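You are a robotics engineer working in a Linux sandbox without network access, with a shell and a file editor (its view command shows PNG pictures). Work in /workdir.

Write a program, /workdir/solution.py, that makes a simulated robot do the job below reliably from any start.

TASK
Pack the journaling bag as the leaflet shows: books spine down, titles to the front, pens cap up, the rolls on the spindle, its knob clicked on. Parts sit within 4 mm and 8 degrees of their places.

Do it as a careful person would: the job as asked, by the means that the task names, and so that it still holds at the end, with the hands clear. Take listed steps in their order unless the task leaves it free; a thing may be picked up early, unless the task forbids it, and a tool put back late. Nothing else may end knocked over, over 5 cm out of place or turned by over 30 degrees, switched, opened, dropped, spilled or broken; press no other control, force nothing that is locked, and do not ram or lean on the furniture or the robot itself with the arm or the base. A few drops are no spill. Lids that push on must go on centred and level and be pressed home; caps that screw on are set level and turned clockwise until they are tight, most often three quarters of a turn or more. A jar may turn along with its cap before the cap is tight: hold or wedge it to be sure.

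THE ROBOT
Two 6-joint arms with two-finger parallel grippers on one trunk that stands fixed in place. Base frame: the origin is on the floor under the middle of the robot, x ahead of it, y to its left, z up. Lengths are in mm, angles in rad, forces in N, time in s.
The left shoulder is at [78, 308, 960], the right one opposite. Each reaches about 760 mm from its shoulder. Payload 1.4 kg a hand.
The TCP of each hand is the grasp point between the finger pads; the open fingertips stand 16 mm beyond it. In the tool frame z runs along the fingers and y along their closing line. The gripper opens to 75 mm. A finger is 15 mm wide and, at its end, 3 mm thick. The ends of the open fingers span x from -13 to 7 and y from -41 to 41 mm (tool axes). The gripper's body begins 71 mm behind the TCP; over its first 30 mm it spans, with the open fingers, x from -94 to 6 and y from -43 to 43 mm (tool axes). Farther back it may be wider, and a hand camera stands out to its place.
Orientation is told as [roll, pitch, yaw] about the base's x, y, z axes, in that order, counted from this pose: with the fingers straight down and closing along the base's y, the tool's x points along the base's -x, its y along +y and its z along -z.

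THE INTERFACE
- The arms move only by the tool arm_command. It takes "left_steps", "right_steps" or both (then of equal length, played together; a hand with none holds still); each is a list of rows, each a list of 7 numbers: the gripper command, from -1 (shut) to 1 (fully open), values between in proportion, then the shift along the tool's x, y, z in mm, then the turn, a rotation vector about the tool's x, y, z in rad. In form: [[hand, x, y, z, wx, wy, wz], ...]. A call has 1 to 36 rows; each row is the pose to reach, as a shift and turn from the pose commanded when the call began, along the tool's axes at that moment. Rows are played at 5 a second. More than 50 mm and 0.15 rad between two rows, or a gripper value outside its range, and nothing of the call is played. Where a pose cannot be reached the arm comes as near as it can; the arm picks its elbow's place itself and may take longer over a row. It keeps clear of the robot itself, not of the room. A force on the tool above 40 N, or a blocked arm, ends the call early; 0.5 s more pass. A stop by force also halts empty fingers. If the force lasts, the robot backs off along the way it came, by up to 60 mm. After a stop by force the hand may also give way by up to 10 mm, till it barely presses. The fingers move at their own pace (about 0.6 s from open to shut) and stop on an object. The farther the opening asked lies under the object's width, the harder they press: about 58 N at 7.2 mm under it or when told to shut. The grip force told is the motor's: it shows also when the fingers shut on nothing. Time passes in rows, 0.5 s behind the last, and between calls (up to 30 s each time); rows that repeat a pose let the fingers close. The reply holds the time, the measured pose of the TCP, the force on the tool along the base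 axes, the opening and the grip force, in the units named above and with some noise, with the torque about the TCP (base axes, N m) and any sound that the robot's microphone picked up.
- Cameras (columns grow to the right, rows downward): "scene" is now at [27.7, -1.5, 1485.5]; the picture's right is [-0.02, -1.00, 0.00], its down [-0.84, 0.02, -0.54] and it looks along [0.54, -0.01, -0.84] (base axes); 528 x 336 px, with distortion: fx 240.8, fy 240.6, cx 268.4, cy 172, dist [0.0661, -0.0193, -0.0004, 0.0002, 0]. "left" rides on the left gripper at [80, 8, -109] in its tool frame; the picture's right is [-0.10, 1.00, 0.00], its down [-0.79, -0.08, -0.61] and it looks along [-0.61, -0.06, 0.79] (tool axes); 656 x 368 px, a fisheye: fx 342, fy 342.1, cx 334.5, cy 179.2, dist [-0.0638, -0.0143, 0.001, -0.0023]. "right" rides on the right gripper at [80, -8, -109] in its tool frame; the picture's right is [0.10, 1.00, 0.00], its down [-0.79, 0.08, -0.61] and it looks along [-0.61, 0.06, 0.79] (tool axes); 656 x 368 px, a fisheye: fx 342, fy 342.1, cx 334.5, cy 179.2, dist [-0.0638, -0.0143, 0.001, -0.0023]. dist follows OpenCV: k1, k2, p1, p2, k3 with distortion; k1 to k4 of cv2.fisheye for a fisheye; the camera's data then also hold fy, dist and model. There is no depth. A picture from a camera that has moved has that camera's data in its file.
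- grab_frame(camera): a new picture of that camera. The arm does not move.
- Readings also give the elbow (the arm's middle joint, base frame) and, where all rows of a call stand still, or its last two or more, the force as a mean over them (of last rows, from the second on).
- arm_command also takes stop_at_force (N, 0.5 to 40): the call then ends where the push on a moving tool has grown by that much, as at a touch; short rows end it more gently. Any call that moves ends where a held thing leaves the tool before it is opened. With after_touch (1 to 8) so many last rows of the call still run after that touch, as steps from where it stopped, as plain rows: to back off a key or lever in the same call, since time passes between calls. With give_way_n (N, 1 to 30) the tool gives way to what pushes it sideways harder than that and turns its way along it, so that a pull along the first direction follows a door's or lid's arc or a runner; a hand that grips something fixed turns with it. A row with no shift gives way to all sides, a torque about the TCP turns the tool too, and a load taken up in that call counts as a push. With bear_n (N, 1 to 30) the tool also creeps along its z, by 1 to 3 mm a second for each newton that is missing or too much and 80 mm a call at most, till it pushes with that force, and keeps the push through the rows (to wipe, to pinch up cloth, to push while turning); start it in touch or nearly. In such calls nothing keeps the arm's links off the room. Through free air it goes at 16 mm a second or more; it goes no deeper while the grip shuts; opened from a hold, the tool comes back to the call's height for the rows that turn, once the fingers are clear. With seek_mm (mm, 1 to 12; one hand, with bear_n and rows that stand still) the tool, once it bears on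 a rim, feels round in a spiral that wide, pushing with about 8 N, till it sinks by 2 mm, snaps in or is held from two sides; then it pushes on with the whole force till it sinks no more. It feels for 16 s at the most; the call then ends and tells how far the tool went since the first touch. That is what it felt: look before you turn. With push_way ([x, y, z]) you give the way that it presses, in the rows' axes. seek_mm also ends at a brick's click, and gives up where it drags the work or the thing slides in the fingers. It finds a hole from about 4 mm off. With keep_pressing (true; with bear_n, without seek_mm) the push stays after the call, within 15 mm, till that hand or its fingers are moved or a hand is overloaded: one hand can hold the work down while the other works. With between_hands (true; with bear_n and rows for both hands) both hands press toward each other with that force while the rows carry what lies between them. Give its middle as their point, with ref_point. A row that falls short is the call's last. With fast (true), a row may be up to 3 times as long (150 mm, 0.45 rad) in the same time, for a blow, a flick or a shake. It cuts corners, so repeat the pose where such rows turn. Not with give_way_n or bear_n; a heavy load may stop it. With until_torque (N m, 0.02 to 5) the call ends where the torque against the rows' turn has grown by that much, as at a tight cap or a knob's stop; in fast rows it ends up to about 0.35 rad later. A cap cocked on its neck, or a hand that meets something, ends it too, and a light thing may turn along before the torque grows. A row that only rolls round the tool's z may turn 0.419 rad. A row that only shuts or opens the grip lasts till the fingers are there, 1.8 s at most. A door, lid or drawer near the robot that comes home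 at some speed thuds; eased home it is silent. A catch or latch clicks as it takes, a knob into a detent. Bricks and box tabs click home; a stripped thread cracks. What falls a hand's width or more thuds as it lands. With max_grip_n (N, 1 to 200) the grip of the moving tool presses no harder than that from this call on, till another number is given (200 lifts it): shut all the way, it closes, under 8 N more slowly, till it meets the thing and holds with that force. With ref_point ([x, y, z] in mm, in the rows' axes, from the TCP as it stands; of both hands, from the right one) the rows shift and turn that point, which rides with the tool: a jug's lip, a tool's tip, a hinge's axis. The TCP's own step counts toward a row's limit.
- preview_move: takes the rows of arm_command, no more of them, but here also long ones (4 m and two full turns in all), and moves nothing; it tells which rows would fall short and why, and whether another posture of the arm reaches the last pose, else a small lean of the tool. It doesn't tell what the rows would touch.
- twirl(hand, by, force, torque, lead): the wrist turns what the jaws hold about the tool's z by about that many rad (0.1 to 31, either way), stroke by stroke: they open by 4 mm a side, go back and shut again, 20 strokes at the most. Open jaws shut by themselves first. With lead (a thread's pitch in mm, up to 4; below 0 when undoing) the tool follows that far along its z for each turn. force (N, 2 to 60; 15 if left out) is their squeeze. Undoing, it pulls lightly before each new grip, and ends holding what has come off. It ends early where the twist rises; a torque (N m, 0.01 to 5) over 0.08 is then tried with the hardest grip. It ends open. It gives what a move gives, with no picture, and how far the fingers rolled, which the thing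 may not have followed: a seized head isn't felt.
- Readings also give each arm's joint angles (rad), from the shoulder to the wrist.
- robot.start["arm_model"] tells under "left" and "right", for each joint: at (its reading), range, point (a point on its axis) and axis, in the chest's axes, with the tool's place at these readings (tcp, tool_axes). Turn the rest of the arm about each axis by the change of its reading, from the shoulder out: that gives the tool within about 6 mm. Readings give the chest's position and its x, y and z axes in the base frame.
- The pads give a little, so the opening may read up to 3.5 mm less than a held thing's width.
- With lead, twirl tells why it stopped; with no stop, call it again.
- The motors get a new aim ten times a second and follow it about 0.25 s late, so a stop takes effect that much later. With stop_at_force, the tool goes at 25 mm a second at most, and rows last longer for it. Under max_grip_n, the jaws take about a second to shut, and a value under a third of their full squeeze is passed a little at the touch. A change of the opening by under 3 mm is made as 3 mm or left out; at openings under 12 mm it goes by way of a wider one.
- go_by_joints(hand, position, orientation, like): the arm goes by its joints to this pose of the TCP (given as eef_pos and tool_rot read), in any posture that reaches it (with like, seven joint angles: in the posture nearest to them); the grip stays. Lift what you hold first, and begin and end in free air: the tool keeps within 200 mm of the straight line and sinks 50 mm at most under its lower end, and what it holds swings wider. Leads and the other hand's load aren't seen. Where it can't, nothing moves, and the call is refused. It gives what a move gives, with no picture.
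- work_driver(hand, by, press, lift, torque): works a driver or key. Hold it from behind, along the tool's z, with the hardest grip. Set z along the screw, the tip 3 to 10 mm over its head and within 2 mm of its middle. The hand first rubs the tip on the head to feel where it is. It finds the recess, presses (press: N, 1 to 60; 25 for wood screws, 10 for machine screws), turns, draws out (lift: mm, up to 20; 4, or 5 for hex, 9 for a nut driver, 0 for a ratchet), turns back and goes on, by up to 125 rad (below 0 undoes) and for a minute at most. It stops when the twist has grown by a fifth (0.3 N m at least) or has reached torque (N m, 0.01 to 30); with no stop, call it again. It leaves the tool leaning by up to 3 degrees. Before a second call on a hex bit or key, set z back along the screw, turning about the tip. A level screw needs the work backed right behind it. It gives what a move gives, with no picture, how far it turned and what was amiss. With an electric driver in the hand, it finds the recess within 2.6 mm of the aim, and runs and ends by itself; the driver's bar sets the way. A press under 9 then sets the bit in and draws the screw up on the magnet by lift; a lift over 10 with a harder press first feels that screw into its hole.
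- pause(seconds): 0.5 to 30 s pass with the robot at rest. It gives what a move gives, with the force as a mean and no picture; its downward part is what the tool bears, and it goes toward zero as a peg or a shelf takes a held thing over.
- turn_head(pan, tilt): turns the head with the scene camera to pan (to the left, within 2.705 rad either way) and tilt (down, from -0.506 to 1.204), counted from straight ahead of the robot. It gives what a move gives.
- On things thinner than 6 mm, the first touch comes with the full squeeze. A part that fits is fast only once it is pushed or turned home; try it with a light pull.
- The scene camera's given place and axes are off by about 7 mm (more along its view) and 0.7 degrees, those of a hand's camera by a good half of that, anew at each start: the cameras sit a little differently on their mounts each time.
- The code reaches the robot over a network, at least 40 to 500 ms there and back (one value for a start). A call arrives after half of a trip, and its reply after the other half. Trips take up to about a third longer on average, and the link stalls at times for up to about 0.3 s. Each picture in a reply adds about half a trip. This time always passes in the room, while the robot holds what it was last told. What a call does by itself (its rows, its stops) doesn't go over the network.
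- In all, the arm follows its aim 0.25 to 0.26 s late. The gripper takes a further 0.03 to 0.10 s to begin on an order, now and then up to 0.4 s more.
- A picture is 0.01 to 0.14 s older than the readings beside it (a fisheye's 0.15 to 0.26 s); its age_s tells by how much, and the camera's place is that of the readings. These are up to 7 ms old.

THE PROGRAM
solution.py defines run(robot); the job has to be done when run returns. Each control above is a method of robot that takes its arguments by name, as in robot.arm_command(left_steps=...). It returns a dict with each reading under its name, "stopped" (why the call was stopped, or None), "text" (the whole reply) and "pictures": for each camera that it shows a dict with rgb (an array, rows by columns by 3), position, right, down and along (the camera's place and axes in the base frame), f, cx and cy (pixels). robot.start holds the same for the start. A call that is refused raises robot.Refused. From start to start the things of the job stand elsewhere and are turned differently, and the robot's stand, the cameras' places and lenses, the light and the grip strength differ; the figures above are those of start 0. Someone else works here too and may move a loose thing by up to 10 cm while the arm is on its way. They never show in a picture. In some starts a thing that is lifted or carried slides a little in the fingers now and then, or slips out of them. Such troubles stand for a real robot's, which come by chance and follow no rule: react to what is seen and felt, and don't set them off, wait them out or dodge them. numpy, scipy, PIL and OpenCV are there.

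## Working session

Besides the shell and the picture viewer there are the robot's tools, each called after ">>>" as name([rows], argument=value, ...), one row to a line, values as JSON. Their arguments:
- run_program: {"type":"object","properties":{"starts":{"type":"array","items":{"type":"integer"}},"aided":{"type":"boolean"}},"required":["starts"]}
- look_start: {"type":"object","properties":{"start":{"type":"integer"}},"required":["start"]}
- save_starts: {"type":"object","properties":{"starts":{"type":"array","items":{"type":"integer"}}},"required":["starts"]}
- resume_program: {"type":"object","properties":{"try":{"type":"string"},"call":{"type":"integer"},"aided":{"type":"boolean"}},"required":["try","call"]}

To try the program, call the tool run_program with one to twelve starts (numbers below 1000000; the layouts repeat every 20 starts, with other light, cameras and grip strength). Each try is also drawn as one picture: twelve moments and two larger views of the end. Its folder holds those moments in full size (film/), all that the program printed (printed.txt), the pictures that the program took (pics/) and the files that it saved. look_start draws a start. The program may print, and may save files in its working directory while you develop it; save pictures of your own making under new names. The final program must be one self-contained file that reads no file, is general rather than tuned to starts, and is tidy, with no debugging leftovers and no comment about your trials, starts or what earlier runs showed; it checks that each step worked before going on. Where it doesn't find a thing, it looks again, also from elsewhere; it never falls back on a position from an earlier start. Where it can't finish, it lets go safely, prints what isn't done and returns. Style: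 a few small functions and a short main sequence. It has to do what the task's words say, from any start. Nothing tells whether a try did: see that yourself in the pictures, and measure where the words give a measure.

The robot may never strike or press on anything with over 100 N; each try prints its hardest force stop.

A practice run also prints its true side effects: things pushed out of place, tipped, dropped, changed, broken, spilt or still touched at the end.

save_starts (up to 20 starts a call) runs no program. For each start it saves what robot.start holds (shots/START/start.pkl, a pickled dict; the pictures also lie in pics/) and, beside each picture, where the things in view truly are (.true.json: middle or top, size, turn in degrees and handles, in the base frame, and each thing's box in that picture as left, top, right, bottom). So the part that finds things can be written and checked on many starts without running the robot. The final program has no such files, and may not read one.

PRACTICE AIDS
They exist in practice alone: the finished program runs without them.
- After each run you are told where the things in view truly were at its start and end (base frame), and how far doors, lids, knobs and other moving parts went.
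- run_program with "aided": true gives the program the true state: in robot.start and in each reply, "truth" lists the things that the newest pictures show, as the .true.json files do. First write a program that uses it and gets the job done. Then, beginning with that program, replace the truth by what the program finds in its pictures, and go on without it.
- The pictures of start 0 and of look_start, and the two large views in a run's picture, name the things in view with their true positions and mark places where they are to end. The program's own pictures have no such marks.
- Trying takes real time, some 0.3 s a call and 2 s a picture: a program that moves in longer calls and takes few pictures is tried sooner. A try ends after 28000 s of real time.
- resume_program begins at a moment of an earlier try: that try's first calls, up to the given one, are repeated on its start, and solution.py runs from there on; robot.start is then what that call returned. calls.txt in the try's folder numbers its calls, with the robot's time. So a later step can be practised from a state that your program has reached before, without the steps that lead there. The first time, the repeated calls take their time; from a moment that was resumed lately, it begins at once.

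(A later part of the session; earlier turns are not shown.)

```bash
cd /workdir; cat src/p7_paths.py src/p8_room.py
```

```text
# ---------------------------------------------------------------- keeping clear of things

MARGIN = 22.0       # the room kept round the hand on its way


@dataclass
class Block:
    """A box to keep clear of: its frame, its low and high corner, and the radius of its upright edges."""
    pose: np.ndarray
    low: tuple
    high: tuple
    rounding: float = 0.0

    def room(self, balls):
        middle, half = apply(self.pose, [np.add(self.low, self.high) / 2])[0], np.subtract(self.high, self.low) / 2
        extent = np.abs(self.pose[:3, :3]) @ half + 40
        near = np.flatnonzero(balls[:, 2] - balls[:, 3] < middle[2] + extent[2])
        for axis in (1, 0):
            near = near[np.abs(balls[near, axis] - middle[axis]) - balls[near, 3] < extent[axis]]
        x, y, z = (np.abs((balls[near, :3] - middle) @ self.pose[:3, :3]) - half + (self.rounding, self.rounding, 0)).T
        return near, beyond(beyond(x, y) - self.rounding, z) - balls[near, 3]


TABLE = Block(np.eye(4), (160, -2000, 0), (2000, 2000, TABLE_Z))
TRUNK = [Block(np.eye(4), (-200, -450, 0), (160, 450, 870)), Block(np.eye(4), (-70, -50, 0), (30, 50, 1600), 50),
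         *[Block(shift(60, y), (-55, -55, 0), (55, 55, 1000), 55) for y in (-300, 300)]]


def blocks_of(thing):
    """Blocks that hold a thing; the bag's are its deck, walls and spindle."""
    bodies = thing.shape.solids[1:-1] if thing.name == 'bag' else [thing.shape]
    return [Block(thing.pose, body.low * (1, 1, 0), body.high, (body.high - body.low)[:2].min() / 2 * body.round) for body in bodies]


class Clutter:
    """Whatever else stands on the table: the space that no view has shown to be empty."""
    LOW, HIGH, CELL = np.array([240, -800, TABLE_Z + 10]), np.array([900, 800, TABLE_Z + 330]), 10
    TALLEST = 27        # in cells

    def __init__(self):
        self.points = np.stack(np.meshgrid(*map(np.arange, self.LOW, self.HIGH, [self.CELL] * 3), indexing='ij'), -1)
        self.seen, self.empty = np.zeros((2, *self.points.shape[:3]), np.int16)
        self.vacant = np.zeros(self.points.shape[:2], bool)
        self.update([])

    def carve(self, view):
        """Count as empty what lies before the bare table, which is reddish, or before a known thing."""
        tones = layers_of(view)[2]
        bare = cv2.erode(np.uint8((tones[..., 1] + tones[..., 2] > 0.6) & (tones[..., 1] < 1.2)), np.ones((5, 5)))
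        points = apply(inverse(view.pose), self.points.reshape(len(self.points), -1, 3))
        pixels = view.project(points)
        depth = view.depth_at(pixels)
        seen = (depth + 15 > np.linalg.norm(points, axis=-1)) & view.shows(pixels)
        self.seen += seen.reshape(self.seen.shape)
        self.empty += (seen & ((depth < FAR) | (lookup(bare, pixels) > 0))).reshape(self.seen.shape)

    def update(self, blocks):
        """Work out how far it is to the clutter from everywhere; the blocks of known things are no part of it."""
        ground = np.pad(self.points[:, :, :1], ((0, 0), (0, 0), (0, 0), (0, 1)))
        self.vacant |= clearance(ground, blocks) < 22
        solid = (self.empty < 2) & (3 * self.empty <= self.seen)
        heights = np.cumprod(ndimage.uniform_filter(solid.astype(np.float32), 3) > 0.4, -1).sum(-1) * ~self.vacant
        heights = ndimage.grey_opening(ndimage.grey_closing(np.minimum(heights, self.TALLEST), 3), 3)
        free = np.arange(solid.shape[2]) >= heights[..., None]
        self.distances = ndimage.distance_transform_edt(free) * self.CELL - self.CELL / 2 if not free.all() else FAR * free

    def room(self, balls):
        inside = np.clip(balls[:, :3], self.LOW, self.HIGH)
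        distance = ndimage.map_coordinates(self.distances, (inside - self.LOW).T / self.CELL, order=1, mode='nearest')
        return slice(None), distance + np.linalg.norm(balls[:, :3] - inside, axis=1) - balls[:, 3]


def clearance(balls, obstacles):
    """The least room between sets of balls (x, y, z, radius) and obstacles; more than 40 mm counts as 40."""
    flat = balls.reshape(-1, 4).astype(np.float32)
    room = np.full(len(flat), 40.0)
    for obstacle in obstacles:
        near, left = obstacle.room(flat)
        room[near] = np.minimum(room[near], left)
    return room.reshape(balls.shape[:-1]).min(-1, initial=40.0)


def beyond(a, b):
    """The distance from a corner, given those from its two faces."""
    return np.hypot(np.maximum(a, 0), np.maximum(b, 0)) + np.minimum(np.maximum(a, b), 0)


@functools.cache
def hand_balls(side, opening):
    """Balls that fill the fingers, the palm, the wrist and the camera, in the tool's axes."""
    balls = []
    for z in (14.5, 10, 4, -2, -9, -17, -26, -37, -50):
        far, inner, outer = [np.interp(-z, [-cut[0] for cut in FINGER], [cut[k] for cut in FINGER]) for k in (1, 2, 3)]
        radius = (outer - inner) / 2
        balls += [(x, way * (opening / 2 + inner + radius), z, radius) for way in (-1, 1)
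                  for x in np.linspace(far + radius, 6 - radius, int((6 - far) / (2 * radius + 3)) + 2)]
    balls += [(x, y, -83, 20) for x in (-76, -44, -12) for y in (-30, 0, 30)]
    balls += [(-44, 0, -125, 40), (-44, 0, -170, 45), (80, -8 * side, -115, 26), (40, 0, -130, 20)]
    return np.array(balls)


def carried(poses, balls):
    return np.concatenate([apply(poses, balls[:, :3]), np.broadcast_to(balls[:, 3:], poses.shape[:-2] + (len(balls), 1))], -1)


def arm_balls(arm, joints, opening, load=None):
    """Balls that fill the forearm, the hand and what it holds, for each set of joint angles."""
    _, elbow, wrist, _ = link_frames(arm.side, joints)
    hand = hand_balls(arm.side, round(opening))
    if load is not None:
        skin = load.shape.skin[::len(load.shape.skin) // 150 + 1]
        hand = np.vstack([hand, np.c_[apply(load.local, skin), np.zeros(len(skin))]])
    return np.concatenate([carried(arm.true_pose(joints), hand), carried(wrist, np.array([(0, 0, 0, 50), (0, 0, -50, 50)])),
                           carried(elbow, np.array([(x, 0, 60, 50) for x in (120, 180)]))], -2)


def reach_for(arm, poses, pivot, leans):
    """Joint angles for tool poses, and how far each had to lean. Where the reach runs out, the tool
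    leans outward about a pivot that rides with it, by the first of the leans that will do."""
    pivots = np.einsum('...ij,...j', poses[..., :3, :3], pivot) + poses[..., :3, 3]
    outward = shift(*pivots.T) @ spin(2, np.arctan2(*(pivots - arm_base(arm.side)[:3, 3]).T[1::-1]))
    joints, leant = np.full((len(poses), 6), 9.0), np.zeros(len(poses))
    for lean in leans:
        short = np.flatnonzero(arm.leeway(joints) < 0)
        if len(short):
            tried = arm.joints_for(outward[short] @ spin(1, -lean) @ inverse(outward[short]) @ poses[short])
            better = arm.leeway(tried) > arm.leeway(joints[short]) - 1e-9
            joints[short[better]], leant[short[better]] = tried[better], lean
    return joints, leant


def column(arm, pose, heights):
    """Joint angles for the tool at some heights above a pose; it leans about the foot of what it holds."""
    pivot = (0, 0, PAD) if arm.held is None else arm.held.local[:3, 3]
    joints, _ = reach_for(arm, shift(z=np.array(heights, float)) @ pose, pivot, np.linspace(0, 1, 30) ** 2)
    return np.clip(joints, *arm.range)


def route(arm, goal, obstacles):
    """A path of joint angles up as far as needed, across, and down toward a tool pose for as long
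    as there is room all round."""
    heights = np.arange(0, 300, 10.0)
    ends = [column(arm, pose, heights) for pose in (arm.true_pose(arm.meant), goal)]
    rooms = [clearance(arm_balls(arm, end, arm.asked, arm.held), obstacles) for end in ends]
    free = [np.flatnonzero(room >= min(MARGIN, room.max())) for room in rooms]
    best = -np.inf, None
    for up, down in sorted(itertools.product(*[np.r_[levels[::3], levels[-1]] for levels in free]), key=sum):
        across = np.linspace(ends[0][up], ends[1][down], int(np.abs(ends[0][up] - ends[1][down]).max() / 0.04) + 2)
        room = clearance(arm_balls(arm, across, arm.asked, arm.held), obstacles).min()
        if room > best[0]:
            best = room, np.vstack([ends[0][:up], across, ends[1][free[1][0]:down][::-1]])
        if room >= MARGIN:
            break
    return best[1]


def vantage(arm, target, distance, obstacles, used=()):
    """A tool pose whose camera sees a target clear of the fingers from about some distance, if
    possible from above and from elsewhere than in the views used."""
    slant, way, roll, stretch = grid(np.radians([0, 12, 24, 36, 48, 60]), np.radians(np.arange(0, 360, 30)),
                                     np.radians(np.arange(0, 360, 24)), [1, 1.2, 1.45]).T
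    sights = shift(*target) @ spin(2, way) @ spin(1, slant) @ spin(2, roll) @ DOWN @ shift(z=-distance * stretch)
    poses = sights @ spin(1, 0.3) @ shift(*-arm.mount[:3, 3])
    joints = arm.joints_for(poses)
    able = np.flatnonzero(arm.leeway(joints) > 0.03)
    if not len(able):
        return None
    eyes, joints = sights[able, :3, 3], joints[able]
    lines = np.pad(np.linspace(target, eyes, 30, axis=1)[:, 3:], ((0, 0), (0, 0), (0, 1)))
    costs = 4 * (1 - np.cos(slant[able])) + 0.1 * joints[:, 5] ** 2 + 3 * (stretch[able] - 1)
    costs += np.maximum(MARGIN + 5 - clearance(arm_balls(arm, joints, WIDE_OPEN), obstacles), 0)
    costs += 2.5 * (clearance(lines, obstacles[2:]) < 3)
    for view in used:
        costs += 2 * np.exp(-np.square(eyes - view.pose[:3, 3]).sum(1) / 110 ** 2)
    return poses[able[costs.argmin()]] if costs.min() < 12 else None


# ---------------------------------------------------------------- choosing how to hold a part

@dataclass
class Grips:
    """Ways to hold a part: the tool's poses in the part's axes, the widths gripped, and how awkward each is."""
    poses: np.ndarray
    widths: np.ndarray
    costs: np.ndarray


@functools.cache
def grips_for(shape):
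    poses, widths, costs = [], [], []
    height, skin = shape.high[2], shape.skin[::len(shape.skin) // 600 + 1]
    depths = [depth for depth in (9, 14, 22, 35, 50) if depth < height - 25] or [4]
    for turn, depth in itertools.product(spin(2, np.arange(1 if shape.round else 4) * np.pi / 2), depths):
        length, width, _ = np.ptp(apply(inverse(turn), shape.edges[shape.edges[:, 0, 2] > height - depth - 9, 0]), axis=0)
        for aside, tilt in itertools.product(np.unique(np.linspace(-1, 1, 5) * (length > 60) * (length / 2 - 14)),
                                             np.radians(np.arange(-90, 91, 7.5)) if width < 45 else ()):
            pose = turn @ shift(aside, 0, height - depth) @ spin(1, tilt) @ DOWN @ shift(z=-PAD)
            x, _, z = apply(inverse(pose), skin).T
            if ((z < -55) & (x > -102) & (x < 14)).any() or (np.hypot(x - 80, z + 115) < 34).any():
                continue
            foot = apply(inverse(pose), [(0, 0, 0)])[0]
            unseen = length < 60 and (80 - foot[0]) / (109 + foot[2]) < 0.17
            poses.append(pose), widths.append(width)
            costs.append(1.5 * tilt ** 2 + (aside / 55) ** 2 + 0.4 * (depth < 14) + (height - depth) / 100 + 1.5 * unseen + 0.5 * (width > 1.2 * length))
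    return Grips(np.array(poses), np.array(widths), np.array(costs))


def rate_holds(arm, grips, poses, obstacles, depth, slack, gaps=None):
    """For each grip: what it costs to hold a part at the best of some poses, `depth` down in a hole,
    with the fingers `slack` wider; that pose; and the gap by which the hand has to stay above it.
    With gaps the part is set down, without it is picked up."""
    table, clutter, *others = obstacles
    tools = (poses[None] @ grips.poses[:, None]).reshape(-1, 4, 4)
    feet, widths = np.repeat(inverse(grips.poses)[:, :3, 3], len(poses), 0), np.repeat(grips.widths.round(), len(poses))
    leans = np.array([0, 0.025, 0.05, 0.075]) * (3 if gaps is None and depth == 0 else 1)
    pivots, gaps = (np.array([0, 0, PAD]), [0]) if gaps is None else (feet, gaps)
    above, _ = reach_for(arm, shift(z=depth + 10.0) @ tools, feet, [0, leans[-1] + 0.04])
    costs = np.full((len(tools), len(gaps)), np.inf)
    for k, gap in enumerate(gaps):
        joints, lean = reach_for(arm, shift(z=gap) @ tools, pivots, leans)
        for width in np.unique(widths):
            able = (arm.leeway(joints) >= 0) & (arm.leeway(above) >= 0) & (widths == width)
            if able.any():
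                balls = arm_balls(arm, joints[able], width + slack)
                room = np.where(clearance(balls, [table]) > 0, clearance(balls, others), -1)
                costs[able, k] = (np.exp((4 - room) / 3) + 30 * (room < 0) + gap / 12 + 2.5 * lean[able] / leans[-1]
                                  + np.exp(-arm.leeway(joints[able]) / 0.08)
                                  + np.minimum(np.exp((12 - clearance(balls, [clutter])) / 6), 15))
    costs = costs.reshape(len(grips.poses), -1)
    return costs.min(1), poses[costs.argmin(1) // len(gaps)], np.array(gaps)[costs.argmin(1) % len(gaps)]


# ---------------------------------------------------------------- finding and following the things

CARRIERS = ('bag', 'rack', 'block')
WORK_AREA = (180, 780, -650, 650)
SURE = 0.3          # an outline counts as found when this share of it shows


def leading(guesses, count, apart):
    """The best few of some scored poses, each some way apart from the better ones."""
    poses = []
    for _, pose in sorted(guesses, key=lambda guess: -guess[0]):
        if len(poses) < count and all(np.linalg.norm(pose[:2, 3] - other[:2, 3]) >= apart for other in poses):
            poses.append(pose)
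    return poses


class Room:
    """The robot and what it knows of the things before it."""

    def __init__(self, robot):
        self.robot, self.belief, self.clutter = robot, Belief(), Clutter()
        self.arms = [Arm(robot, self.belief, name) for name in ('left', 'right')]
        self.head = Node(self.belief, np.eye(4), np.zeros(6))
        shapes = {'bag': bag_shape(), 'rack': rack_shape(), 'block': block_shape()} | part_shapes()
        self.things = {name: Thing(self.belief, name, shape) for name, shape in shapes.items()}
        self.carriers = [self.things[name] for name in CARRIERS]
        for name, (carrier, local) in homes().items():
            self.stand(self.things[name], self.things[carrier], local, 0.3)

    def stand(self, part, carrier, local, doubt_in_height):
        part.put(local, sigmas(0.7, doubt_in_height, 0.025, 0 if part.shape.round else 0.01), carrier)

    def known(self, without=None):
        return [thing for thing in self.things.values() if thing is not without and thing.found
                and (thing.carrier not in self.carriers or thing.carrier.found)]

    def hands(self):
        return [(arm.shape, arm.pose) for arm in self.arms]

    def scene(self, without=None):
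        return [(thing.shape, thing.pose) for thing in self.known(without)]

    def blocks(self, without=None):
        return [block for thing in self.known(without) if thing.carrier not in self.arms for block in blocks_of(thing)]

    def obstacles(self, without=None):
        return [TABLE, self.clutter, *TRUNK, *self.blocks(without)]

    # Moving about

    def go(self, arm, goal):
        """Bring a tool to a pose, or as near above it as there is room, with the other arm out of the way."""
        for other in self.arms:
            if other is not arm:
                self.park(other)
        arm.parked = False
        arm.follow(route(arm, goal, self.obstacles()))

    def park(self, arm):
        if not arm.parked:
            arm.follow(route(arm, shift(190, -510 * arm.side, 1050) @ spin(2, -arm.side) @ DOWN, self.obstacles()))
            arm.parked = True

    # Following what has been found

    def fit(self, view, camera, thing, extra=np.zeros(6)):
        view.pose, view.hands = camera.pose, self.hands()
        spread = self.belief.spread_of(thing.slope_from(camera)) + covariance(extra)
        return fit_outline(view, thing.shape, thing.pose, spread, self.scene(thing))

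    def doubt(self, thing):
        """How far a thing may have been nudged, or have slid in the fingers."""
        if thing.carrier in self.arms:
            return adjoint(inverse(thing.local)) * (3, 0.2, 6, 0.003, 0.1, 0.003)
        if thing.carrier is None:
            return sigmas(5, 0, 0, 0 if thing.shape.round else 10 / thing.shape.radius ** 1.1)
        return sigmas(1, 4, 0.03, 0)

    def track(self, view, camera, thing):
        """Bring a thing's pose up to date from a view. Tells whether it shows there."""
        fit, held = self.fit(view, camera, thing), thing.carrier in self.arms
        if fit.length < 60:
            return False
        if held or fit.quality < 0.5:
            other = self.fit(view, camera, thing, self.doubt(thing))
            if other.quality > max(SURE, (1.08 if held else 1.25) * fit.quality) and other.length > 60:
                thing.loosen(self.doubt(thing))
                fit = other
        if fit.quality > SURE and np.abs(fit.step * (1, 1, 1, 100, 100, 100)).max() > 3:
            self.belief.fuse(thing.slope_from(camera), fit.info, fit.pull, final=False)
            fit = self.fit(view, camera, thing)
        if fit.quality > SURE:
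            self.belief.fuse(thing.slope_from(camera), fit.info, fit.pull)
        return fit.quality > SURE

    def look(self, arm, *parts):
        """Take a picture with a hand's camera and follow in it the carriers, some parts and the loose
        things. The view that is given tells in `shown` which of them it bears out."""
        view = View(arm.photo(), arm.camera.pose, self.hands())
        loose = [thing for thing in self.known() if thing.carrier is None]
        things = [thing for thing in dict.fromkeys([*self.carriers, *parts, *loose]) if thing.found]
        view.shown = [thing for thing in things if self.track(view, arm.camera, thing)]
        return view

    def look_at(self, target, distance, used=(), *parts):
        """Look at a point with the nearer of the hands that can."""
        for arm in sorted(self.arms, key=lambda arm: np.linalg.norm(arm_base(arm.side)[:3, 3] - target) + 150 * arm.parked):
            pose = vantage(arm, target, distance, self.obstacles(), used)
            if pose is not None:
                self.go(arm, pose)
                return self.chart(self.look(arm, *parts))
        raise Mishap('there is no way to look there')

    def chart(self, view):
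        view.screen(self.scene())
        self.clutter.carve(view)
        self.clutter.update(self.blocks())
        return view

    # Finding things

    def find_carriers(self):
        """Find those of the bag, the rack and the block that are missing, as the head sees them with what they hold."""
        for pan, tilt in ((0, 1.0), (0.3, 0.9), (-0.3, 0.9), (0, 1.15)):
            missing = [carrier for carrier in self.carriers if not carrier.found]
            if not missing:
                return
            for arm in self.arms:
                self.park(arm)
            self.robot.turn_head(pan=pan, tilt=tilt)
            picture = self.robot.grab_frame(camera='scene')['pictures']['scene']
            self.head.put(given_pose(picture), [5, 5, 7, 0.01, 0.01, 0.01])
            view = View(picture, self.head.pose, self.hands())
            for carrier in missing:
                self.find_carrier(view, carrier)
            self.chart(view)

    def find_carrier(self, view, carrier):
        parts = [part for part in self.things.values() if part.found and part.carrier is carrier]
        shape = Shape(*carrier.shape.solids, *[solid.moved(part.local) for part in parts for solid in part.shape.solids])
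        view.screen(self.scene())
        guesses = search(view, shape, WORK_AREA, spin(2, np.radians(np.arange(0, 360, 12))), 300, FAR)
        spread = covariance(sigmas(12, 7, 0.012, 0.1))
        fit, pose = max([(fit_outline(view, shape, pose, spread, self.scene()), pose) for pose in leading(guesses, 12, 0)],
                        key=lambda entry: entry[0].quality)
        if fit.quality > SURE:
            pose = pose @ pose_of(fit.step)
            carrier.put(on_table(*pose[:2, 3], heading(pose)), sigmas(15, 0.3, 0.002, 0.05))
            self.track(view, self.head, carrier)

    def calibrate(self, arm):
        """Learn the errors of an arm and its camera from views of its fingers and of the carriers."""
        views = []
        for name in ('bag', 'bag', 'rack' if arm.side < 0 else 'block', 'bag'):
            self.go(arm, vantage(arm, self.things[name].pose[:3, 3] + (0, 0, 50), 320, self.obstacles(), views))
            if not views:
                slope = -adjoint(arm.camera.local) @ arm.camera.slope_from(arm)
                fit = fit_outline(View(arm.photo(), arm.camera.pose, []), arm.shape, arm.pose, self.belief.spread_of(slope), [])
                if fit.quality > SURE:
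                    self.belief.fuse(slope, fit.info, fit.pull)
            views.append(self.chart(self.look(arm)))
        return views

    def sweep(self, spots, views, most):
        """Look over some spots of the table, each time where they have been seen least well. Adds to the views."""
        spots = spots[clearance(np.pad(spots, ((0, 0), (0, 1)))[:, None], self.blocks()) > 8]
        nearness = np.exp(-np.square(spots[:, None] - spots).sum(-1) / 70 ** 2)
        need = 1 - sum((view.sharpness(spots) for view in views[1:]), np.zeros(len(spots)))
        for _ in range(most):
            urge = nearness @ np.maximum(need, 0) / nearness.sum(1).max()
            if urge.max() < 0.12:
                break
            views.append(self.look_at(spots[urge.argmax()], 320, views[-3:]))
            need -= views[-1].sharpness(spots) + 0.5 * nearness[urge.argmax()]

    def surroundings(self, centres, reach):
        spots = grid(np.arange(*WORK_AREA[:2], 25.0), np.arange(*WORK_AREA[2:], 25.0), [TABLE_Z + 15])
        offsets = (spots[:, None, :2] - np.array(centres)[:, :2]) / reach
        return spots[(np.linalg.norm(offsets, axis=-1) < 1).any(1)]

    def survey(self):
        """Find the carriers, get to know both arms, and find the parts that stand loose on the table."""
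        self.find_carriers()
        if not all(carrier.found for carrier in self.carriers):
            raise Mishap('the bag, the rack or the block is not to be seen')
        spots, views = self.surroundings([carrier.pose[:3, 3] for carrier in self.carriers], (190, 290)), []
        for arm in self.arms:
            own = self.calibrate(arm)
            self.sweep(spots[(spots[:, 1] - self.carriers[0].pose[1, 3]) * arm.side < 0], own, 7)
            views += own[1:]
        self.find_parts([thing for thing in self.things.values() if not thing.found], views)

    def find_parts(self, parts, views):
        """Find parts that stand on the table in some views; where these leave doubt, by a closer look."""
        guesses = {part: [] for part in parts}
        for view, part in itertools.product(views, parts):
            stances = spin(2, np.arange(0, 2 * np.pi / leaflet()[part.name].turns - 0.01, np.pi / 4))
            guesses[part] += search(view, part.shape, WORK_AREA, stances, 100, 520)
        for part in sorted(parts, key=lambda part: -part.shape.radius):
            free = [pose for pose in leading(guesses[part], 14, 20) if clearance(np.c_[apply(pose, [part.shape.centre]), 0], self.blocks()) > 2]
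            ranked = sorted([appraise(views, part.shape, pose, self.scene()) for pose in free], key=lambda entry: -entry[0])
            for score, pose in ranked[:3]:
                if 0.2 < score < 0.45:
                    view = self.look_at(apply(pose, [part.shape.centre])[0], 240)
                    score, pose = appraise([view], part.shape, pose, self.scene())
                if score > 0.36:
                    part.put(on_table(*pose[:2, 3], heading(pose)), sigmas(4, 0.3, 0.002, 0 if part.shape.round else 0.08))
                    self.clutter.update(self.blocks())
                    break
```

```bash
cd /workdir; cat src/p9_job.py; echo ------; cat /tmp/src1/p9_job.py; echo ------; cat dev/e3.py; echo -----; cat dev/hook.py; cat dev/build.sh; cat dev/e4.py
```

```text
# ---------------------------------------------------------------- planning a part's way

@dataclass
class Plan:
    """Which arm takes a part, with the tool's pose in the part's axes and the width gripped, and where to."""
    cost: float
    arm: Arm
    grip: np.ndarray
    width: float
    place: Place


def turned(pose, turns):
    return pose @ spin(2, np.arange(turns) * 2 * np.pi / turns)


def depth_of(part):
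    """How deep a part stands in its hole."""
    if part.carrier is None:
        return 0
    return max({'bag': DECK_Z, 'rack': RACK_Z, 'block': BLOCK_Z}[part.carrier.name] - part.local[2, 3], 0)


def rate_picks(room, arm, part, pose, depth):
    return rate_holds(arm, grips_for(part.shape), turned(pose, leaflet()[part.name].turns), room.obstacles(part), depth, 12)


def rate_puts(room, arm, part, place, grips):
    gaps = [gap for gap in (0, 5, 10, 16, 22) if gap <= place.depth / 2]
    poses = turned(room.things[place.carrier].pose @ place.pose, place.turns)
    return rate_holds(arm, grips, poses, room.obstacles(part), place.depth, 5, gaps)


def stations(room, part):
    """Free places on top of the rack where a small part can be set down on its way."""
    spots = [shift(x, y, RACK_Z) for x in (-60, 0, 60) for y in (-38.5, 0, 37.5)] if part.name not in homes() else []
    balls = lambda spot: np.c_[apply(room.things['rack'].pose @ spot, [(0, 0, 30)]), 28]
    turns = leaflet()[part.name].turns
    return [Place('rack', spot @ spin(2, np.pi / 2), 0, turns) for spot in spots if clearance(balls(spot), room.blocks(part)) > 0]


def plan_move(room, part, place):
    """The next move of a part: straight to its place, or to a station if that makes the way much easier."""
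    grips = grips_for(part.shape)
    picks = {arm: rate_picks(room, arm, part, part.pose, depth_of(part)) for arm in room.arms}
    puts = {arm: rate_puts(room, arm, part, place, grips)[0] for arm in room.arms}

    def plan_for(arm, target, costs):
        costs = costs + grips.costs + picks[arm][0]
        best = costs.argmin()
        return Plan(costs[best], arm, inverse(part.pose) @ picks[arm][1][best] @ grips.poses[best], grips.widths[best], target)

    plans = [plan_for(arm, place, puts[arm]) for arm in room.arms]
    for station in stations(room, part) if min(plan.cost for plan in plans) > 7 else ():
        pose = room.things[station.carrier].pose @ station.pose
        onward = min((grips.costs + rate_picks(room, arm, part, pose, 0)[0] + puts[arm]).min() for arm in room.arms if puts[arm].min() < 30)
        plans += [plan_for(arm, station, rate_puts(room, arm, part, station, grips)[0] + onward + 3)
                  for arm in room.arms if picks[arm][0].min() < 30]
    return min(plans, key=lambda plan: plan.cost)
------


# ---------------------------------------------------------------- moving one part

@dataclass
class Plan:
    """Which arm takes a part, with the tool's pose in the part's axes and the width gripped."""
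    cost: float
    arm: Arm
    grip: np.ndarray
    width: float


def turned(pose, turns):
    return pose @ spin(2, np.arange(turns) * 2 * np.pi / turns)


def gaps_for(place):
    return [gap for gap in (0, 5, 10, 16, 22) if gap <= place.depth / 2]


def depth_of(part):
    """How deep a part stands in its hole."""
    return 0 if part.carrier is None else part.carrier.shape.high[2] - part.local[2, 3]


def plan_move(room, part, place):
    grips, blocks, plans = grips_for(part.shape), room.blocks(part), []
    for arm in room.arms:
        pick, poses, _ = rate_holds(arm, grips, turned(part.pose, place.turns), blocks, depth_of(part), 12)
        put, _, _ = rate_holds(arm, grips, turned(room.bag.pose @ place.pose, place.turns), blocks, place.depth, 5, gaps_for(place))
        best = (grips.costs + pick + put).argmin()
        plans.append(Plan((grips.costs + pick + put)[best], arm, inverse(part.pose) @ poses[best] @ grips.poses[best], grips.widths[best]))
    return min(plans, key=lambda plan: plan.cost)


def slide(arm, pose, height, pace, touching=False):
    """Move the tool straight up or down to a height above a pose."""
    start = arm.true_pose(arm.meant)[2, 3] - pose[2, 3]
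    heights = np.linspace(start, height, int(abs(height - start) / 8) + 2)
    return arm.follow(column(arm, pose, heights[1:]), pace, touching)


def entry_poses(mouth, way, tilt, stages):
    """A part's poses at its hole. Each stage gives the shift along `way` and across it, the height,
    and the share of the tilt, which leans the part toward `way`."""
    along, across, height, share = np.array(stages, float).T
    aside = np.outer(along, unit(way)) + np.outer(across, unit(way)[::-1] * (-1, 1))
    return mouth @ pose_of(np.c_[aside, height, np.outer(share, np.r_[(way * tilt)[::-1] * (-1, 1), 0])])


def choose_tilt(room, arm, mouth):
    """The way to lean a part, and how far about each axis, so that one edge of its foot leads into the hole."""
    part, blocks, options = arm.held, room.blocks(), []
    foot = np.ptp(part.shape.skin[part.shape.skin[:, 2] < 1, :2], axis=0)
    for angle, share in itertools.product(np.arange(1, 9, 1 if part.shape.round else 2) * np.pi / 4, (1, 0.7, 0.45)):
        way, tilt = np.sqrt(2) * np.array([np.cos(angle), np.sin(angle)]), share * np.minimum(0.14, 2.8 / foot)
        joints = arm.joints_for(entry_poses(mouth, way, tilt, [(-3, 0, 8, 1), (3, 0, 0, 1.1)]) @ inverse(part.local))
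        balls = arm_balls(arm, joints, arm.opening, part)
        room_left = clearance(balls[:, balls[1, :, 2] > mouth[2, 3] + 12], blocks).min()
        options.append((np.exp((2 - room_left) / 2) + np.exp(-arm.leeway(joints).min() / 0.05) - 2 * share, way, tilt))
    return min(options, key=lambda option: option[0])


def pinched(arm, part):
    """A part's pose in the tool's axes once the fingers have centred it and set it square to themselves."""
    local = inverse(arm.pose) @ part.pose
    across = unit(local[1, :3] * (1, 1, 0))
    across = local[:3, :3] @ (across if part.shape.round else across.round())
    local = pose_of(np.r_[0, 0, 0, np.cross(across, (0, 1, 0))]) @ local
    return shift(y=-local[1, 3]) @ local


def take(room, part, plan):
    arm, depth = plan.arm, depth_of(part)
    arm.asked = plan.width + 16
    room.go(arm, part.pose @ plan.grip)
    room.look(arm, part)
    slide(arm, part.pose @ plan.grip, 0, 14)
    room.look(arm, part)
    local = pinched(arm, part)
    arm.set_grip(0)
    part.put(local, adjoint(inverse(local)) * (0.8, 0.2, 0.8, 0.003, 0.012, 0.003), arm)
    arm.held = part
    slide(arm, arm.true_pose(arm.meant), depth + 12, 10)


def run(robot):
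    pass
------

def off(room, part, seat):
    s = step_of(inverse(room.bag.pose @ seat) @ part.pose); return f'xyz {s[:3]} deg {np.degrees(s[3:])} F {part.carrier.force if part.carrier in room.arms else ""}'
def insert(room, arm, part, place):
    grips = Grips(inverse(part.local)[None], np.array([arm.opening]), np.zeros(1))
    cost, poses, gaps = rate_holds(arm, grips, turned(room.bag.pose @ place.pose, place.turns), room.blocks(), place.depth, 5, gaps_for(place))
    seat, gap = inverse(room.bag.pose) @ poses[0], gaps[0]; top = seat @ shift(z=place.depth)
    say('put cost', cost, 'gap', gap, 'opening', arm.opening)
    mouth = lambda: room.bag.pose @ top
    height = lambda: (inverse(mouth()) @ part.pose)[2, 3]
    room.go(arm, mouth() @ inverse(part.local)); room.look(arm, part); say('above', off(room, part, top))
    c, way, tilt = choose_tilt(room, arm, mouth()); say('tilt', c, way, np.degrees(tilt))
    def move(stages, pace, wrong=(0, 0), **k):
        arm.follow(np.clip(arm.joints_for(entry_poses(mouth() @ shift(*wrong), way, tilt, stages) @ inverse(part.local)), *arm.range), pace, **k)
    variants = [(0, 5), (7, 4), (13, 4), (7, 7), (13, 7)]; order = RANDOM.permutation(5)
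    for trial in range(9):
        pull, over = variants[order[trial]] if trial < 5 else (12, 5); wrong = RANDOM.normal(size=2) * 0.8
        move([(-3, 0, max(height(), 12), 0.2 if trial == 0 else 1), (-3, 0, 9, 1)], 7)
        room.look(arm, part); a = off(room, part, top)
        move([(-3, 0, 3, 1), (-3, 0, -over, 1)], 3, wrong, touching=True); b = off(room, part, top)
        move([(pull * .6, pull * .75, -over, 1), (pull * .6, -pull * .75, -over, 1), (pull, 0, -over - 2, 1)], 5, touching=True); c = off(room, part, top)
        move([(pull * .4, 0, -over - 4, 0), (0, 0, -14, 0)], 5, touching=True); ok = height() < -5
        say('TRIAL', part.name[:6], pull, over, 'OK' if ok else 'no', '\n   hover', a, '\n   touch', b, '\n   pulled', c, '\n   end', off(room, part, top))
        if ok and trial >= 4: break
        move([(0, 0, 0, 0), (0, 0, 12, 0)], 6)
    if not ok: return False
    slide(arm, mouth() @ inverse(part.local), gap - place.depth - (5 if gap == 0 else 0), 6, touching=True); say('down', off(room, part, seat))
    arm.set_grip(arm.opening + 8); arm.held = None
    part.put(seat, sigmas(0.7, 3, 0.025, 0 if part.shape.round else 0.01), room.bag)
    slide(arm, arm.pose, 45, 12); room.look(arm, part); say('left', off(room, part, seat)); return True
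def experiment(robot):
    room = Room(robot); room.find_carriers(); say('head', fits())
    x = np.mean([room.things[n].pose[0, 3] for n in CARRIERS]); say('carriers', [room.things[n].pose[:2, 3] for n in CARRIERS])
    for arm in room.arms:
        room.calibrate(arm); used = []
        for y in (60, 250, 440):
            for dx in (-70, 70):
                pose = vantage(arm, np.array([x + dx, -arm.side * y, TABLE_Z]), 270, room.blocks(), used[-1:])
                if pose is not None: used.append(pose); room.go(arm, pose); room.look(arm)
    room.floor = 0; checkpoint(room, 'cal')
    for name in ('ticket album', 'pocket diary', 'eraser', 'paste stick', 'ruler', 'red pen'):
        part, place = room.things[name], leaflet()[name]
        plan = plan_move(room, part, place); say('====', name, plan.arm.name, f'{plan.cost:.1f} w{plan.width:.0f}', plan.grip[:3, 3], plan.grip[:3, 2])
        if plan.cost > 12: continue
        if plan.arm.side > 0 and room.arms[1].pose[1, 3] < -480: room.floor = 990; room.go(plan.arm, part.pose @ plan.grip); room.floor = 0
        take(room, part, plan)
        if not insert(room, plan.arm, part, place): break
-----


# ================================================================ development hook
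import pickle, time, traceback, sys, os
np.set_printoptions(suppress=True, linewidth=170, precision=1)
LOG = []; REAL = {}
NOTES = open('notes.txt', 'w') if 'run_path' in __name__ else sys.stdout
def say(*a): print(f'[{len(LOG)}]', *a, flush=True, file=NOTES)
class Spy:
    def __init__(s, robot): s.r, s.start, s.Refused = robot, robot.start, robot.Refused
    def __getattr__(s, name):
        if name.startswith('__'): raise AttributeError(name)
        def call(**kw):
            t0 = time.time(); r = getattr(s.r, name)(**kw); REAL[name] = REAL.get(name, 0) + time.time() - t0
            slim = dict(r)
            if 'pictures' in r: slim['pictures'] = {k: {**p, 'rgb': cv2.imencode('.png', np.asarray(p['rgb']))[1]} for k, p in r['pictures'].items()}
            if 'sound' in r and r['sound']: say('SOUND', r['sound'])
            LOG.append((name, kw, slim)); s.last = r
            if r.get('stopped'): say('STOPPED', r['stopped'])
            return r
        return call
    def __reduce__(s): return (int, (0,))
def wrap(owner, name, after):
    old = getattr(owner, name) if not isinstance(owner, dict) else owner[name]
    def new(*a, **k):
        r = old(*a, **k); after(r, *a, **k); return r
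    setattr(owner, name, new) if not isinstance(owner, dict) else owner.__setitem__(name, new)
SHOTS = []; LASTFIT = []
wrap(Room, 'fit', lambda fit, *a: LASTFIT.append(fit))
def after_track(ok, room, view, camera, thing):
    if not SHOTS or SHOTS[-1]['call'] != len(LOG): SHOTS.append(dict(call=len(LOG), fits={}))
    s = SHOTS[-1]; fit = LASTFIT[0] if len(LASTFIT) == 1 or LASTFIT[-1].quality < LASTFIT[0].quality else LASTFIT[-1]
    s['fits'][thing.name] = (fit.quality, fit.length, max([f.step for f in LASTFIT if f.quality > 0.9 * fit.quality] or [fit.step], key=np.linalg.norm), LASTFIT[0].quality); LASTFIT.clear()
    s['camera'] = camera.pose; s['poses'] = {t.name: t.pose for t in room.known()}; s['arms'] = [(a.side, a.opening, a.pose) for a in room.arms]
wrap(Room, 'track', after_track)
def fits(): return ' '.join(f"{n[:6]}:{f'{q0:.2f}>' if q > q0 * 1.07 else ''}{q:.2f}/{l:.0f}/{np.linalg.norm(st[:3]):.1f}" for n, (q, l, st, q0) in SHOTS[-1]['fits'].items() if l > 60)
wrap(Room, 'look', lambda r, room, arm, *p: say('look', arm.name[0], fits()))
wrap(globals(), 'appraise', lambda r, views, shape, pose, scene: r[0] > 0.25 and say('  appraise', len(views), f'{shape.radius:.0f} {r[0]:.2f}', r[1][:2, 3]))
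def register():
    import types
    m = types.ModuleType('<run_path>'); m.__dict__.update(globals()); sys.modules['<run_path>'] = m
def checkpoint(room, tag):
    if 'run_path' in __name__: register(); pickle.dump(room, open(f'ck_{len(LOG)}.pkl', 'wb')); say('checkpoint', tag)
def restore(robot, folder, call):
    import glob
    register(); room = pickle.load(open(f'/workdir/runs/{folder}/ck_{call}.pkl', 'rb'))
    room.robot = robot; LOG.extend([None] * call)
    for a in room.arms: a.robot = robot
    return room
_run = run
def run(robot):
    spy = Spy(robot); t0 = time.time()
    try: globals().get('experiment', _run)(spy)
    except BaseException: traceback.print_exc(file=sys.stdout)
    print(f'end real {time.time() - t0:.0f}s cpu {time.process_time():.0f}s rss {__import__("resource").getrusage(0).ru_maxrss // 1000}', {k: round(v) for k, v in REAL.items()})
    if 'run_path' in __name__: pickle.dump(dict(start=robot.start, log=LOG, shots=SHOTS), open('log.pkl', 'wb'))
#!/bin/bash
# build.sh [experiment.py] : dev build of solution.py
cd /workdir; cat src/p[0-9]*.py dev/hook.py ${1:+dev/$1} > solution.py; python -c "compile(open('solution.py').read(),'s','exec')"

def experiment(robot):
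    room = Room(robot); t0 = time.process_time()
    room.survey(); checkpoint(room, 'survey')
    for t in room.things.values():
        if t.carrier is None: say(t.name, t.found, t.pose[:2, 3], np.degrees(heading(t.pose)).round())
    print('missing', [t.name for t in room.things.values() if not t.found])
    for arm in room.arms: room.park(arm)
```

```bash
cd /workdir/dev; ls; cat t10.py; echo ----; cat sv.py; echo ----; cat fake.py; echo ----; cat lib.py; echo ----; cat show.py; echo ---; cat q.py; echo ---; cat txt.py; cat t.py
```

```text
all.py
ba_bag.py
bag.pkl
base0.py
build.sh
c1.py
c2.py
c3.py
e1.py
e2.py
e3.py
e4.py
fake.py
feas.py
feas2.py
fit_all.py
fit_finger.py
hook.py
jm.py
k1.py
l1.py
lib.py
lm.py
mont.py
poses.txt
q.py
replay0.py
replay10.py
s1.py
s10.py
s11.py
s12.py
s2.py
s3.py
s4.py
s5.py
s6.py
s7.py
s8.py
s9.py
shapefit.py
show.py
sv.py
t.py
t10.py
t2.py
t3.py
t4.py
t5.py
t6.py
t7.py
t8.py
t9.py
tr.py
txt.py
ws.py
# offline: survey logic on logged views
from sv import *
from fake import Fake
import types
d=DIRS[int(sys.argv[1])]; V,T,D=survey(d); room=Room(Fake(int(d[-2:])%20)); t0=time.time()
mk=lambda s,p:View(p,s['camera'],[(gripper_shape(a,round(w,1)),q) for a,w,q in s['arms']])
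for a,(sd,w,q) in zip(room.arms,V[0][0]['arms']): a.pose=q
head=mk(*V[0]); room.head.put(given_pose(V[0][1]),[5,5,7,.01,.01,.01])
for c in room.carriers: room.find_carrier(head,c); print(c.found,step_of(inverse(V[-1][0]['poses'][c.name])@c.pose))
room.chart(head); print(time.time()-t0); H0=(room.clutter.distances<0).sum(-1)
for c in room.carriers: c.put(V[-1][0]['poses'][c.name],np.zeros(6))
views=[room.chart(mk(*e)) for e in V[1:]]; print(time.time()-t0)
def no(*a): print('close look',a[0]); return views[5]
room.look_at=no
room.find_parts([t for t in room.things.values() if not t.found],views); print(time.time()-t0)
for t in room.things.values():
    if t.carrier is None: print(t.name,t.found,t.pose[:2,3])
t0=time.time(); p=vantage(room.arms[0],room.carriers[0].pose[:3,3],320,room.obstacles()); print(p,time.time()-t0)
tile([cv2.resize(cv2.applyColorMap(np.uint8(h[::-1,::-1]*9),cv2.COLORMAP_JET),None,fx=4,fy=4,interpolation=0) for h in (H0,(room.clutter.distances<0).sum(-1))],2,'h'+sys.argv[1])
----
# survey data of runs 14/15
from lib import *
SH={'bag':bag_shape(),'rack':rack_shape(),'block':block_shape()}|part_shapes()
def survey(d):
    D=pickle.load(open(d+'/log.pkl','rb')); last=int(glob.glob(d+'/ck_*.pkl')[0].split('_')[-1][:-4]); V=[]
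    for s in D['shots']:
        if s['call']>last: break
        p=dict(list(D['log'][s['call']-1][2]['pictures'].values())[0]); p['rgb']=cv2.imdecode(p['rgb'],1)
        V.append((s,p))
    T={}
    for e in [(0,0,D['start'])]+D['log'][:last]:
        for t in e[2].get('truth',[]) if e else []:
            T.setdefault(t['name'] if 'name' in t else t,t)
    return V,T,D
DIRS=sorted(glob.glob('/workdir/runs/01[45]_*'))
if __name__=='__main__':
    for d in DIRS:
        V,T,D=survey(d); print(d[-11:],len(V),len(T))
        if d==DIRS[0] or d==DIRS[-1]:
            for k,t in T.items(): print('  ',str(t)[:200])
def views_of(d):
    V,T,D=survey(d); views=[]
    for s,p in V[1:]:
        v=View(p,s['camera']); v.hands=[(gripper_shape(a,round(w,1)),q) for a,w,q in s['arms']]; views.append(v)
    return views,{n:q for n,q in V[-1][0]['poses'].items()},T
KNOB={20:(414,335),21:(509,464),22:(318,437),23:(335,506),24:(485,542),25:(293,446),26:(296,371),27:(498,239),28:(353,345),29:(389,533),30:(392,269),31:(356,488),32:(299,452),34:(480,480),35:(460,543)}
----
# a purely kinematic robot with perfect sight, for checking the logic
from lib import *
NAMES={'journaling bag':'bag','book rack':'rack','pen block':'block'}
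class Fake:
    Refused=Exception
    def __init__(s,n):
        s.start=pickle.load(open(f'/workdir/shots/{n}/start.pkl','rb')); s.state=dict(s.start); s.cmd={}; s.calls=0; s.rows=0
        for a in ('left','right'):
            p=shift(*s.start[a+'_eef_pos']); p[:3,:3]=Rotation.from_euler('xyz',s.start[a+'_tool_rot']).as_matrix(); s.cmd[a]=p@DOWN
        s.state.update(stopped=None,text=''); s.width=0
    def arm_command(s,left_steps=None,right_steps=None,**k):
        a,rows=('left',left_steps) if left_steps else ('right',right_steps); rows=np.array(rows); s.calls+=1; s.rows+=len(rows)
        P=s.cmd[a]@pose_of(rows[:,1:]); Q=np.concatenate([s.cmd[a][None],P]); d=step_of(inverse(Q[:-1])@Q[1:])
        assert len(rows)<=36 and np.linalg.norm(d[:,:3],axis=1).max()<50 and np.linalg.norm(d[:,3:],axis=1).max()<.15, d
        s.cmd[a]=P[-1]; s.state[a+'_eef_pos']=P[-1][:3,3]; s.state[a+'_tool_rot']=Rotation.from_matrix((P[-1]@DOWN)[:3,:3]).as_euler('xyz')
        s.state[a+'_gripper_width']=max((rows[-1,0]+1)*37.5,s.width if rows[-1,0]==-1 else 0)
        return dict(s.state)
    def turn_head(s,**k): pass
----
import glob,pickle,json,time,sys
exec(compile(''.join(open(f).read() for f in sorted(glob.glob('/workdir/src/p[0-9]*.py'))),'/workdir/dev/all.py','exec'))
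open('/workdir/dev/all.py','w').write(''.join(open(f).read() for f in sorted(glob.glob('/workdir/src/p[0-9]*.py'))))
np.set_printoptions(suppress=True,linewidth=170,precision=2)
def truth(s):
    T=[]
    for f in glob.glob(f'/workdir/shots/{s}/pics/*.true.json'):
        L=json.load(open(f))['things']
        if len(L)>len(T): T=L
    return T
def overlay(view,outs,s=2,crop=None,gain=1):
    im=cv2.resize(np.clip(view.picture['rgb'][...,::-1]*float(gain),0,255).astype(np.uint8),None,fx=s,fy=s,interpolation=cv2.INTER_CUBIC)
    k=im.shape[1]/view.size[0]
    for o in outs:
        if len(o.pixels)==0: continue
        d,l=o.match(np.zeros(6),2.)
        for p,a,b in zip(o.pixels,d,l):
            c=(0,255,0) if b>.3 and abs(a)<.7 else (0,255,255) if b>.3 else (0,0,255)
            cv2.circle(im,tuple(((p+.5)*k-.5).round().astype(int)),0 if s<2 else 1,c,-1)
    if crop is not None:
        (x,y),w=crop; im=cv2.getRectSubPix(im,(int(w*s),int(w*s)),(float(x*s),float(y*s)))
    return im[::-1,::-1] if view.fisheye else im
def tile(ims,cols,f='a'):
    ims=list(ims)
    while len(ims)%cols: ims.append(ims[0]*0)
    cv2.imwrite(f'/workdir/v/{f}.png',np.vstack([np.hstack(ims[i:i+cols]) for i in range(0,len(ims),cols)]))
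----
# show.py run cols scale call.. [-n] : pictures of a logged run with the fitted outlines
from lib import *
SH={'bag':bag_shape(),'rack':rack_shape(),'block':block_shape()}|part_shapes()
def load(run):
    return pickle.load(open(glob.glob(f'/workdir/runs/{int(run):03d}_*')[0]+'/log.pkl','rb'))
def picture(D,call):
    p=dict(list(D['log'][call-1-D.get('first',0)][2]['pictures'].values())[0]); p['rgb']=cv2.imdecode(p['rgb'],1); return p
def shot(D,call): return [s for s in D['shots'] if s['call']==call][-1]
def outlines(D,call,names=None):
    s=shot(D,call); v=View(picture(D,call),s['camera']); hands=[(gripper_shape(a,round(w,1)),p) for a,w,p in s['arms']]
    sc={n:(SH[n],p) for n,p in s['poses'].items()}
    return v,[Outline(v,*sc[n],hands+[x for k,x in sc.items() if k!=n],2000) for n in names or s['fits'] if n in sc]
if __name__=='__main__':
    a=[x for x in sys.argv[1:] if x[0]!='-']; D=load(a[0]); ims=[]
    calls=list(map(int,a[3:])) or [s['call'] for s in D['shots']]
    for c in calls:
        try: v,o=outlines(D,c)
        except IndexError: p=picture(D,c); v,o=View(p,given_pose(p)),[]
        im=overlay(v,[] if '-n' in sys.argv else o,max(float(a[2]),1),gain=1.3); im=cv2.resize(np.ascontiguousarray(im),(int(656*float(a[2])),int(368*float(a[2]))),interpolation=cv2.INTER_AREA)
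        cv2.putText(im,str(c),(4,16),0,.55,(0,255,255),1); ims.append(im)
    tile(ims,int(a[1]))
---
# mean fit quality on logged shots
from sv import *
import collections
Q=collections.defaultdict(list)
for d in DIRS[1::2]:
    D=pickle.load(open(d+'/log.pkl','rb'))
    for s in D['shots'][4::4]:
        p=dict(list(D['log'][s['call']-1][2]['pictures'].values())[0]); p['rgb']=cv2.imdecode(p['rgb'],1); v=View(p,s['camera']); hands=[(gripper_shape(a,round(w,1)),q) for a,w,q in s['arms']]
        for n in s['fits']:
            f=fit_outline(v,SH[n],s['poses'][n],covariance(sigmas(.5,.5,.003,.003)),hands+[(SH[k],q) for k,q in s['poses'].items() if k!=n])
            if f.length>60: Q[n[:6]].append((f.quality,f.length,np.linalg.norm(f.step[:3])))
print(' '.join(f"{n}:{np.mean([x[0] for x in q]):.2f}/{np.mean([x[1] for x in q]):.0f}/{np.mean([x[2] for x in q]):.2f}" for n,q in Q.items()))
---
# txt.py run start : unusual lines of the replies
import pickle,sys,glob
D=pickle.load(open(f'/workdir/runs/{int(sys.argv[1]):03d}_start{sys.argv[2]}/log.pkl','rb'))
std=('time_s','left_','right_','chest','head pan','left joints allow','right joints allow')
for i,e in enumerate(D['log'],1):
    if e is None or e[0]=='grab_frame': continue
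    L=[l for l in e[2]['text'].split('\n') if l.strip() and not l.startswith(std)]
    if L: print(i,e[0],' | '.join(L)[:420])
# t.py run start from to : commanded against read joints
from jm import *
D=pickle.load(open(f'/workdir/runs/{int(sys.argv[1]):03d}_start{sys.argv[2]}/log.pkl','rb'))
cmd={a:rd(D['start'],a) for a in ('left','right')}
np.set_printoptions(precision=2)
for i,(w,k,r) in enumerate(D['log'],1):
    if w!='arm_command': continue
    a='left' if 'left_steps' in k else 'right'; s=1 if a=='right' else -1
    rows=cmd[a]@pose_of(np.array(k[a+'_steps'])[:,1:]); cmd[a]=rows[-1]; q=backward(s,rows); got=backward(s,rd(r,a))
    lag=(q[-1]-got)*1e3
    if int(sys.argv[3])<=i<=int(sys.argv[4]): print(i,a[0],len(rows),'cmd',q[-1,:5],'lag',lag.round().astype(int),'pos',np.round(r[a+'_eef_pos']).astype(int),'d',(cmd[a]-rd(r,a))[:3,3].round().astype(int),'F',np.round(r[a+'_force']).astype(int))
    if r['stopped']: cmd[a]=rd(r,a)
```

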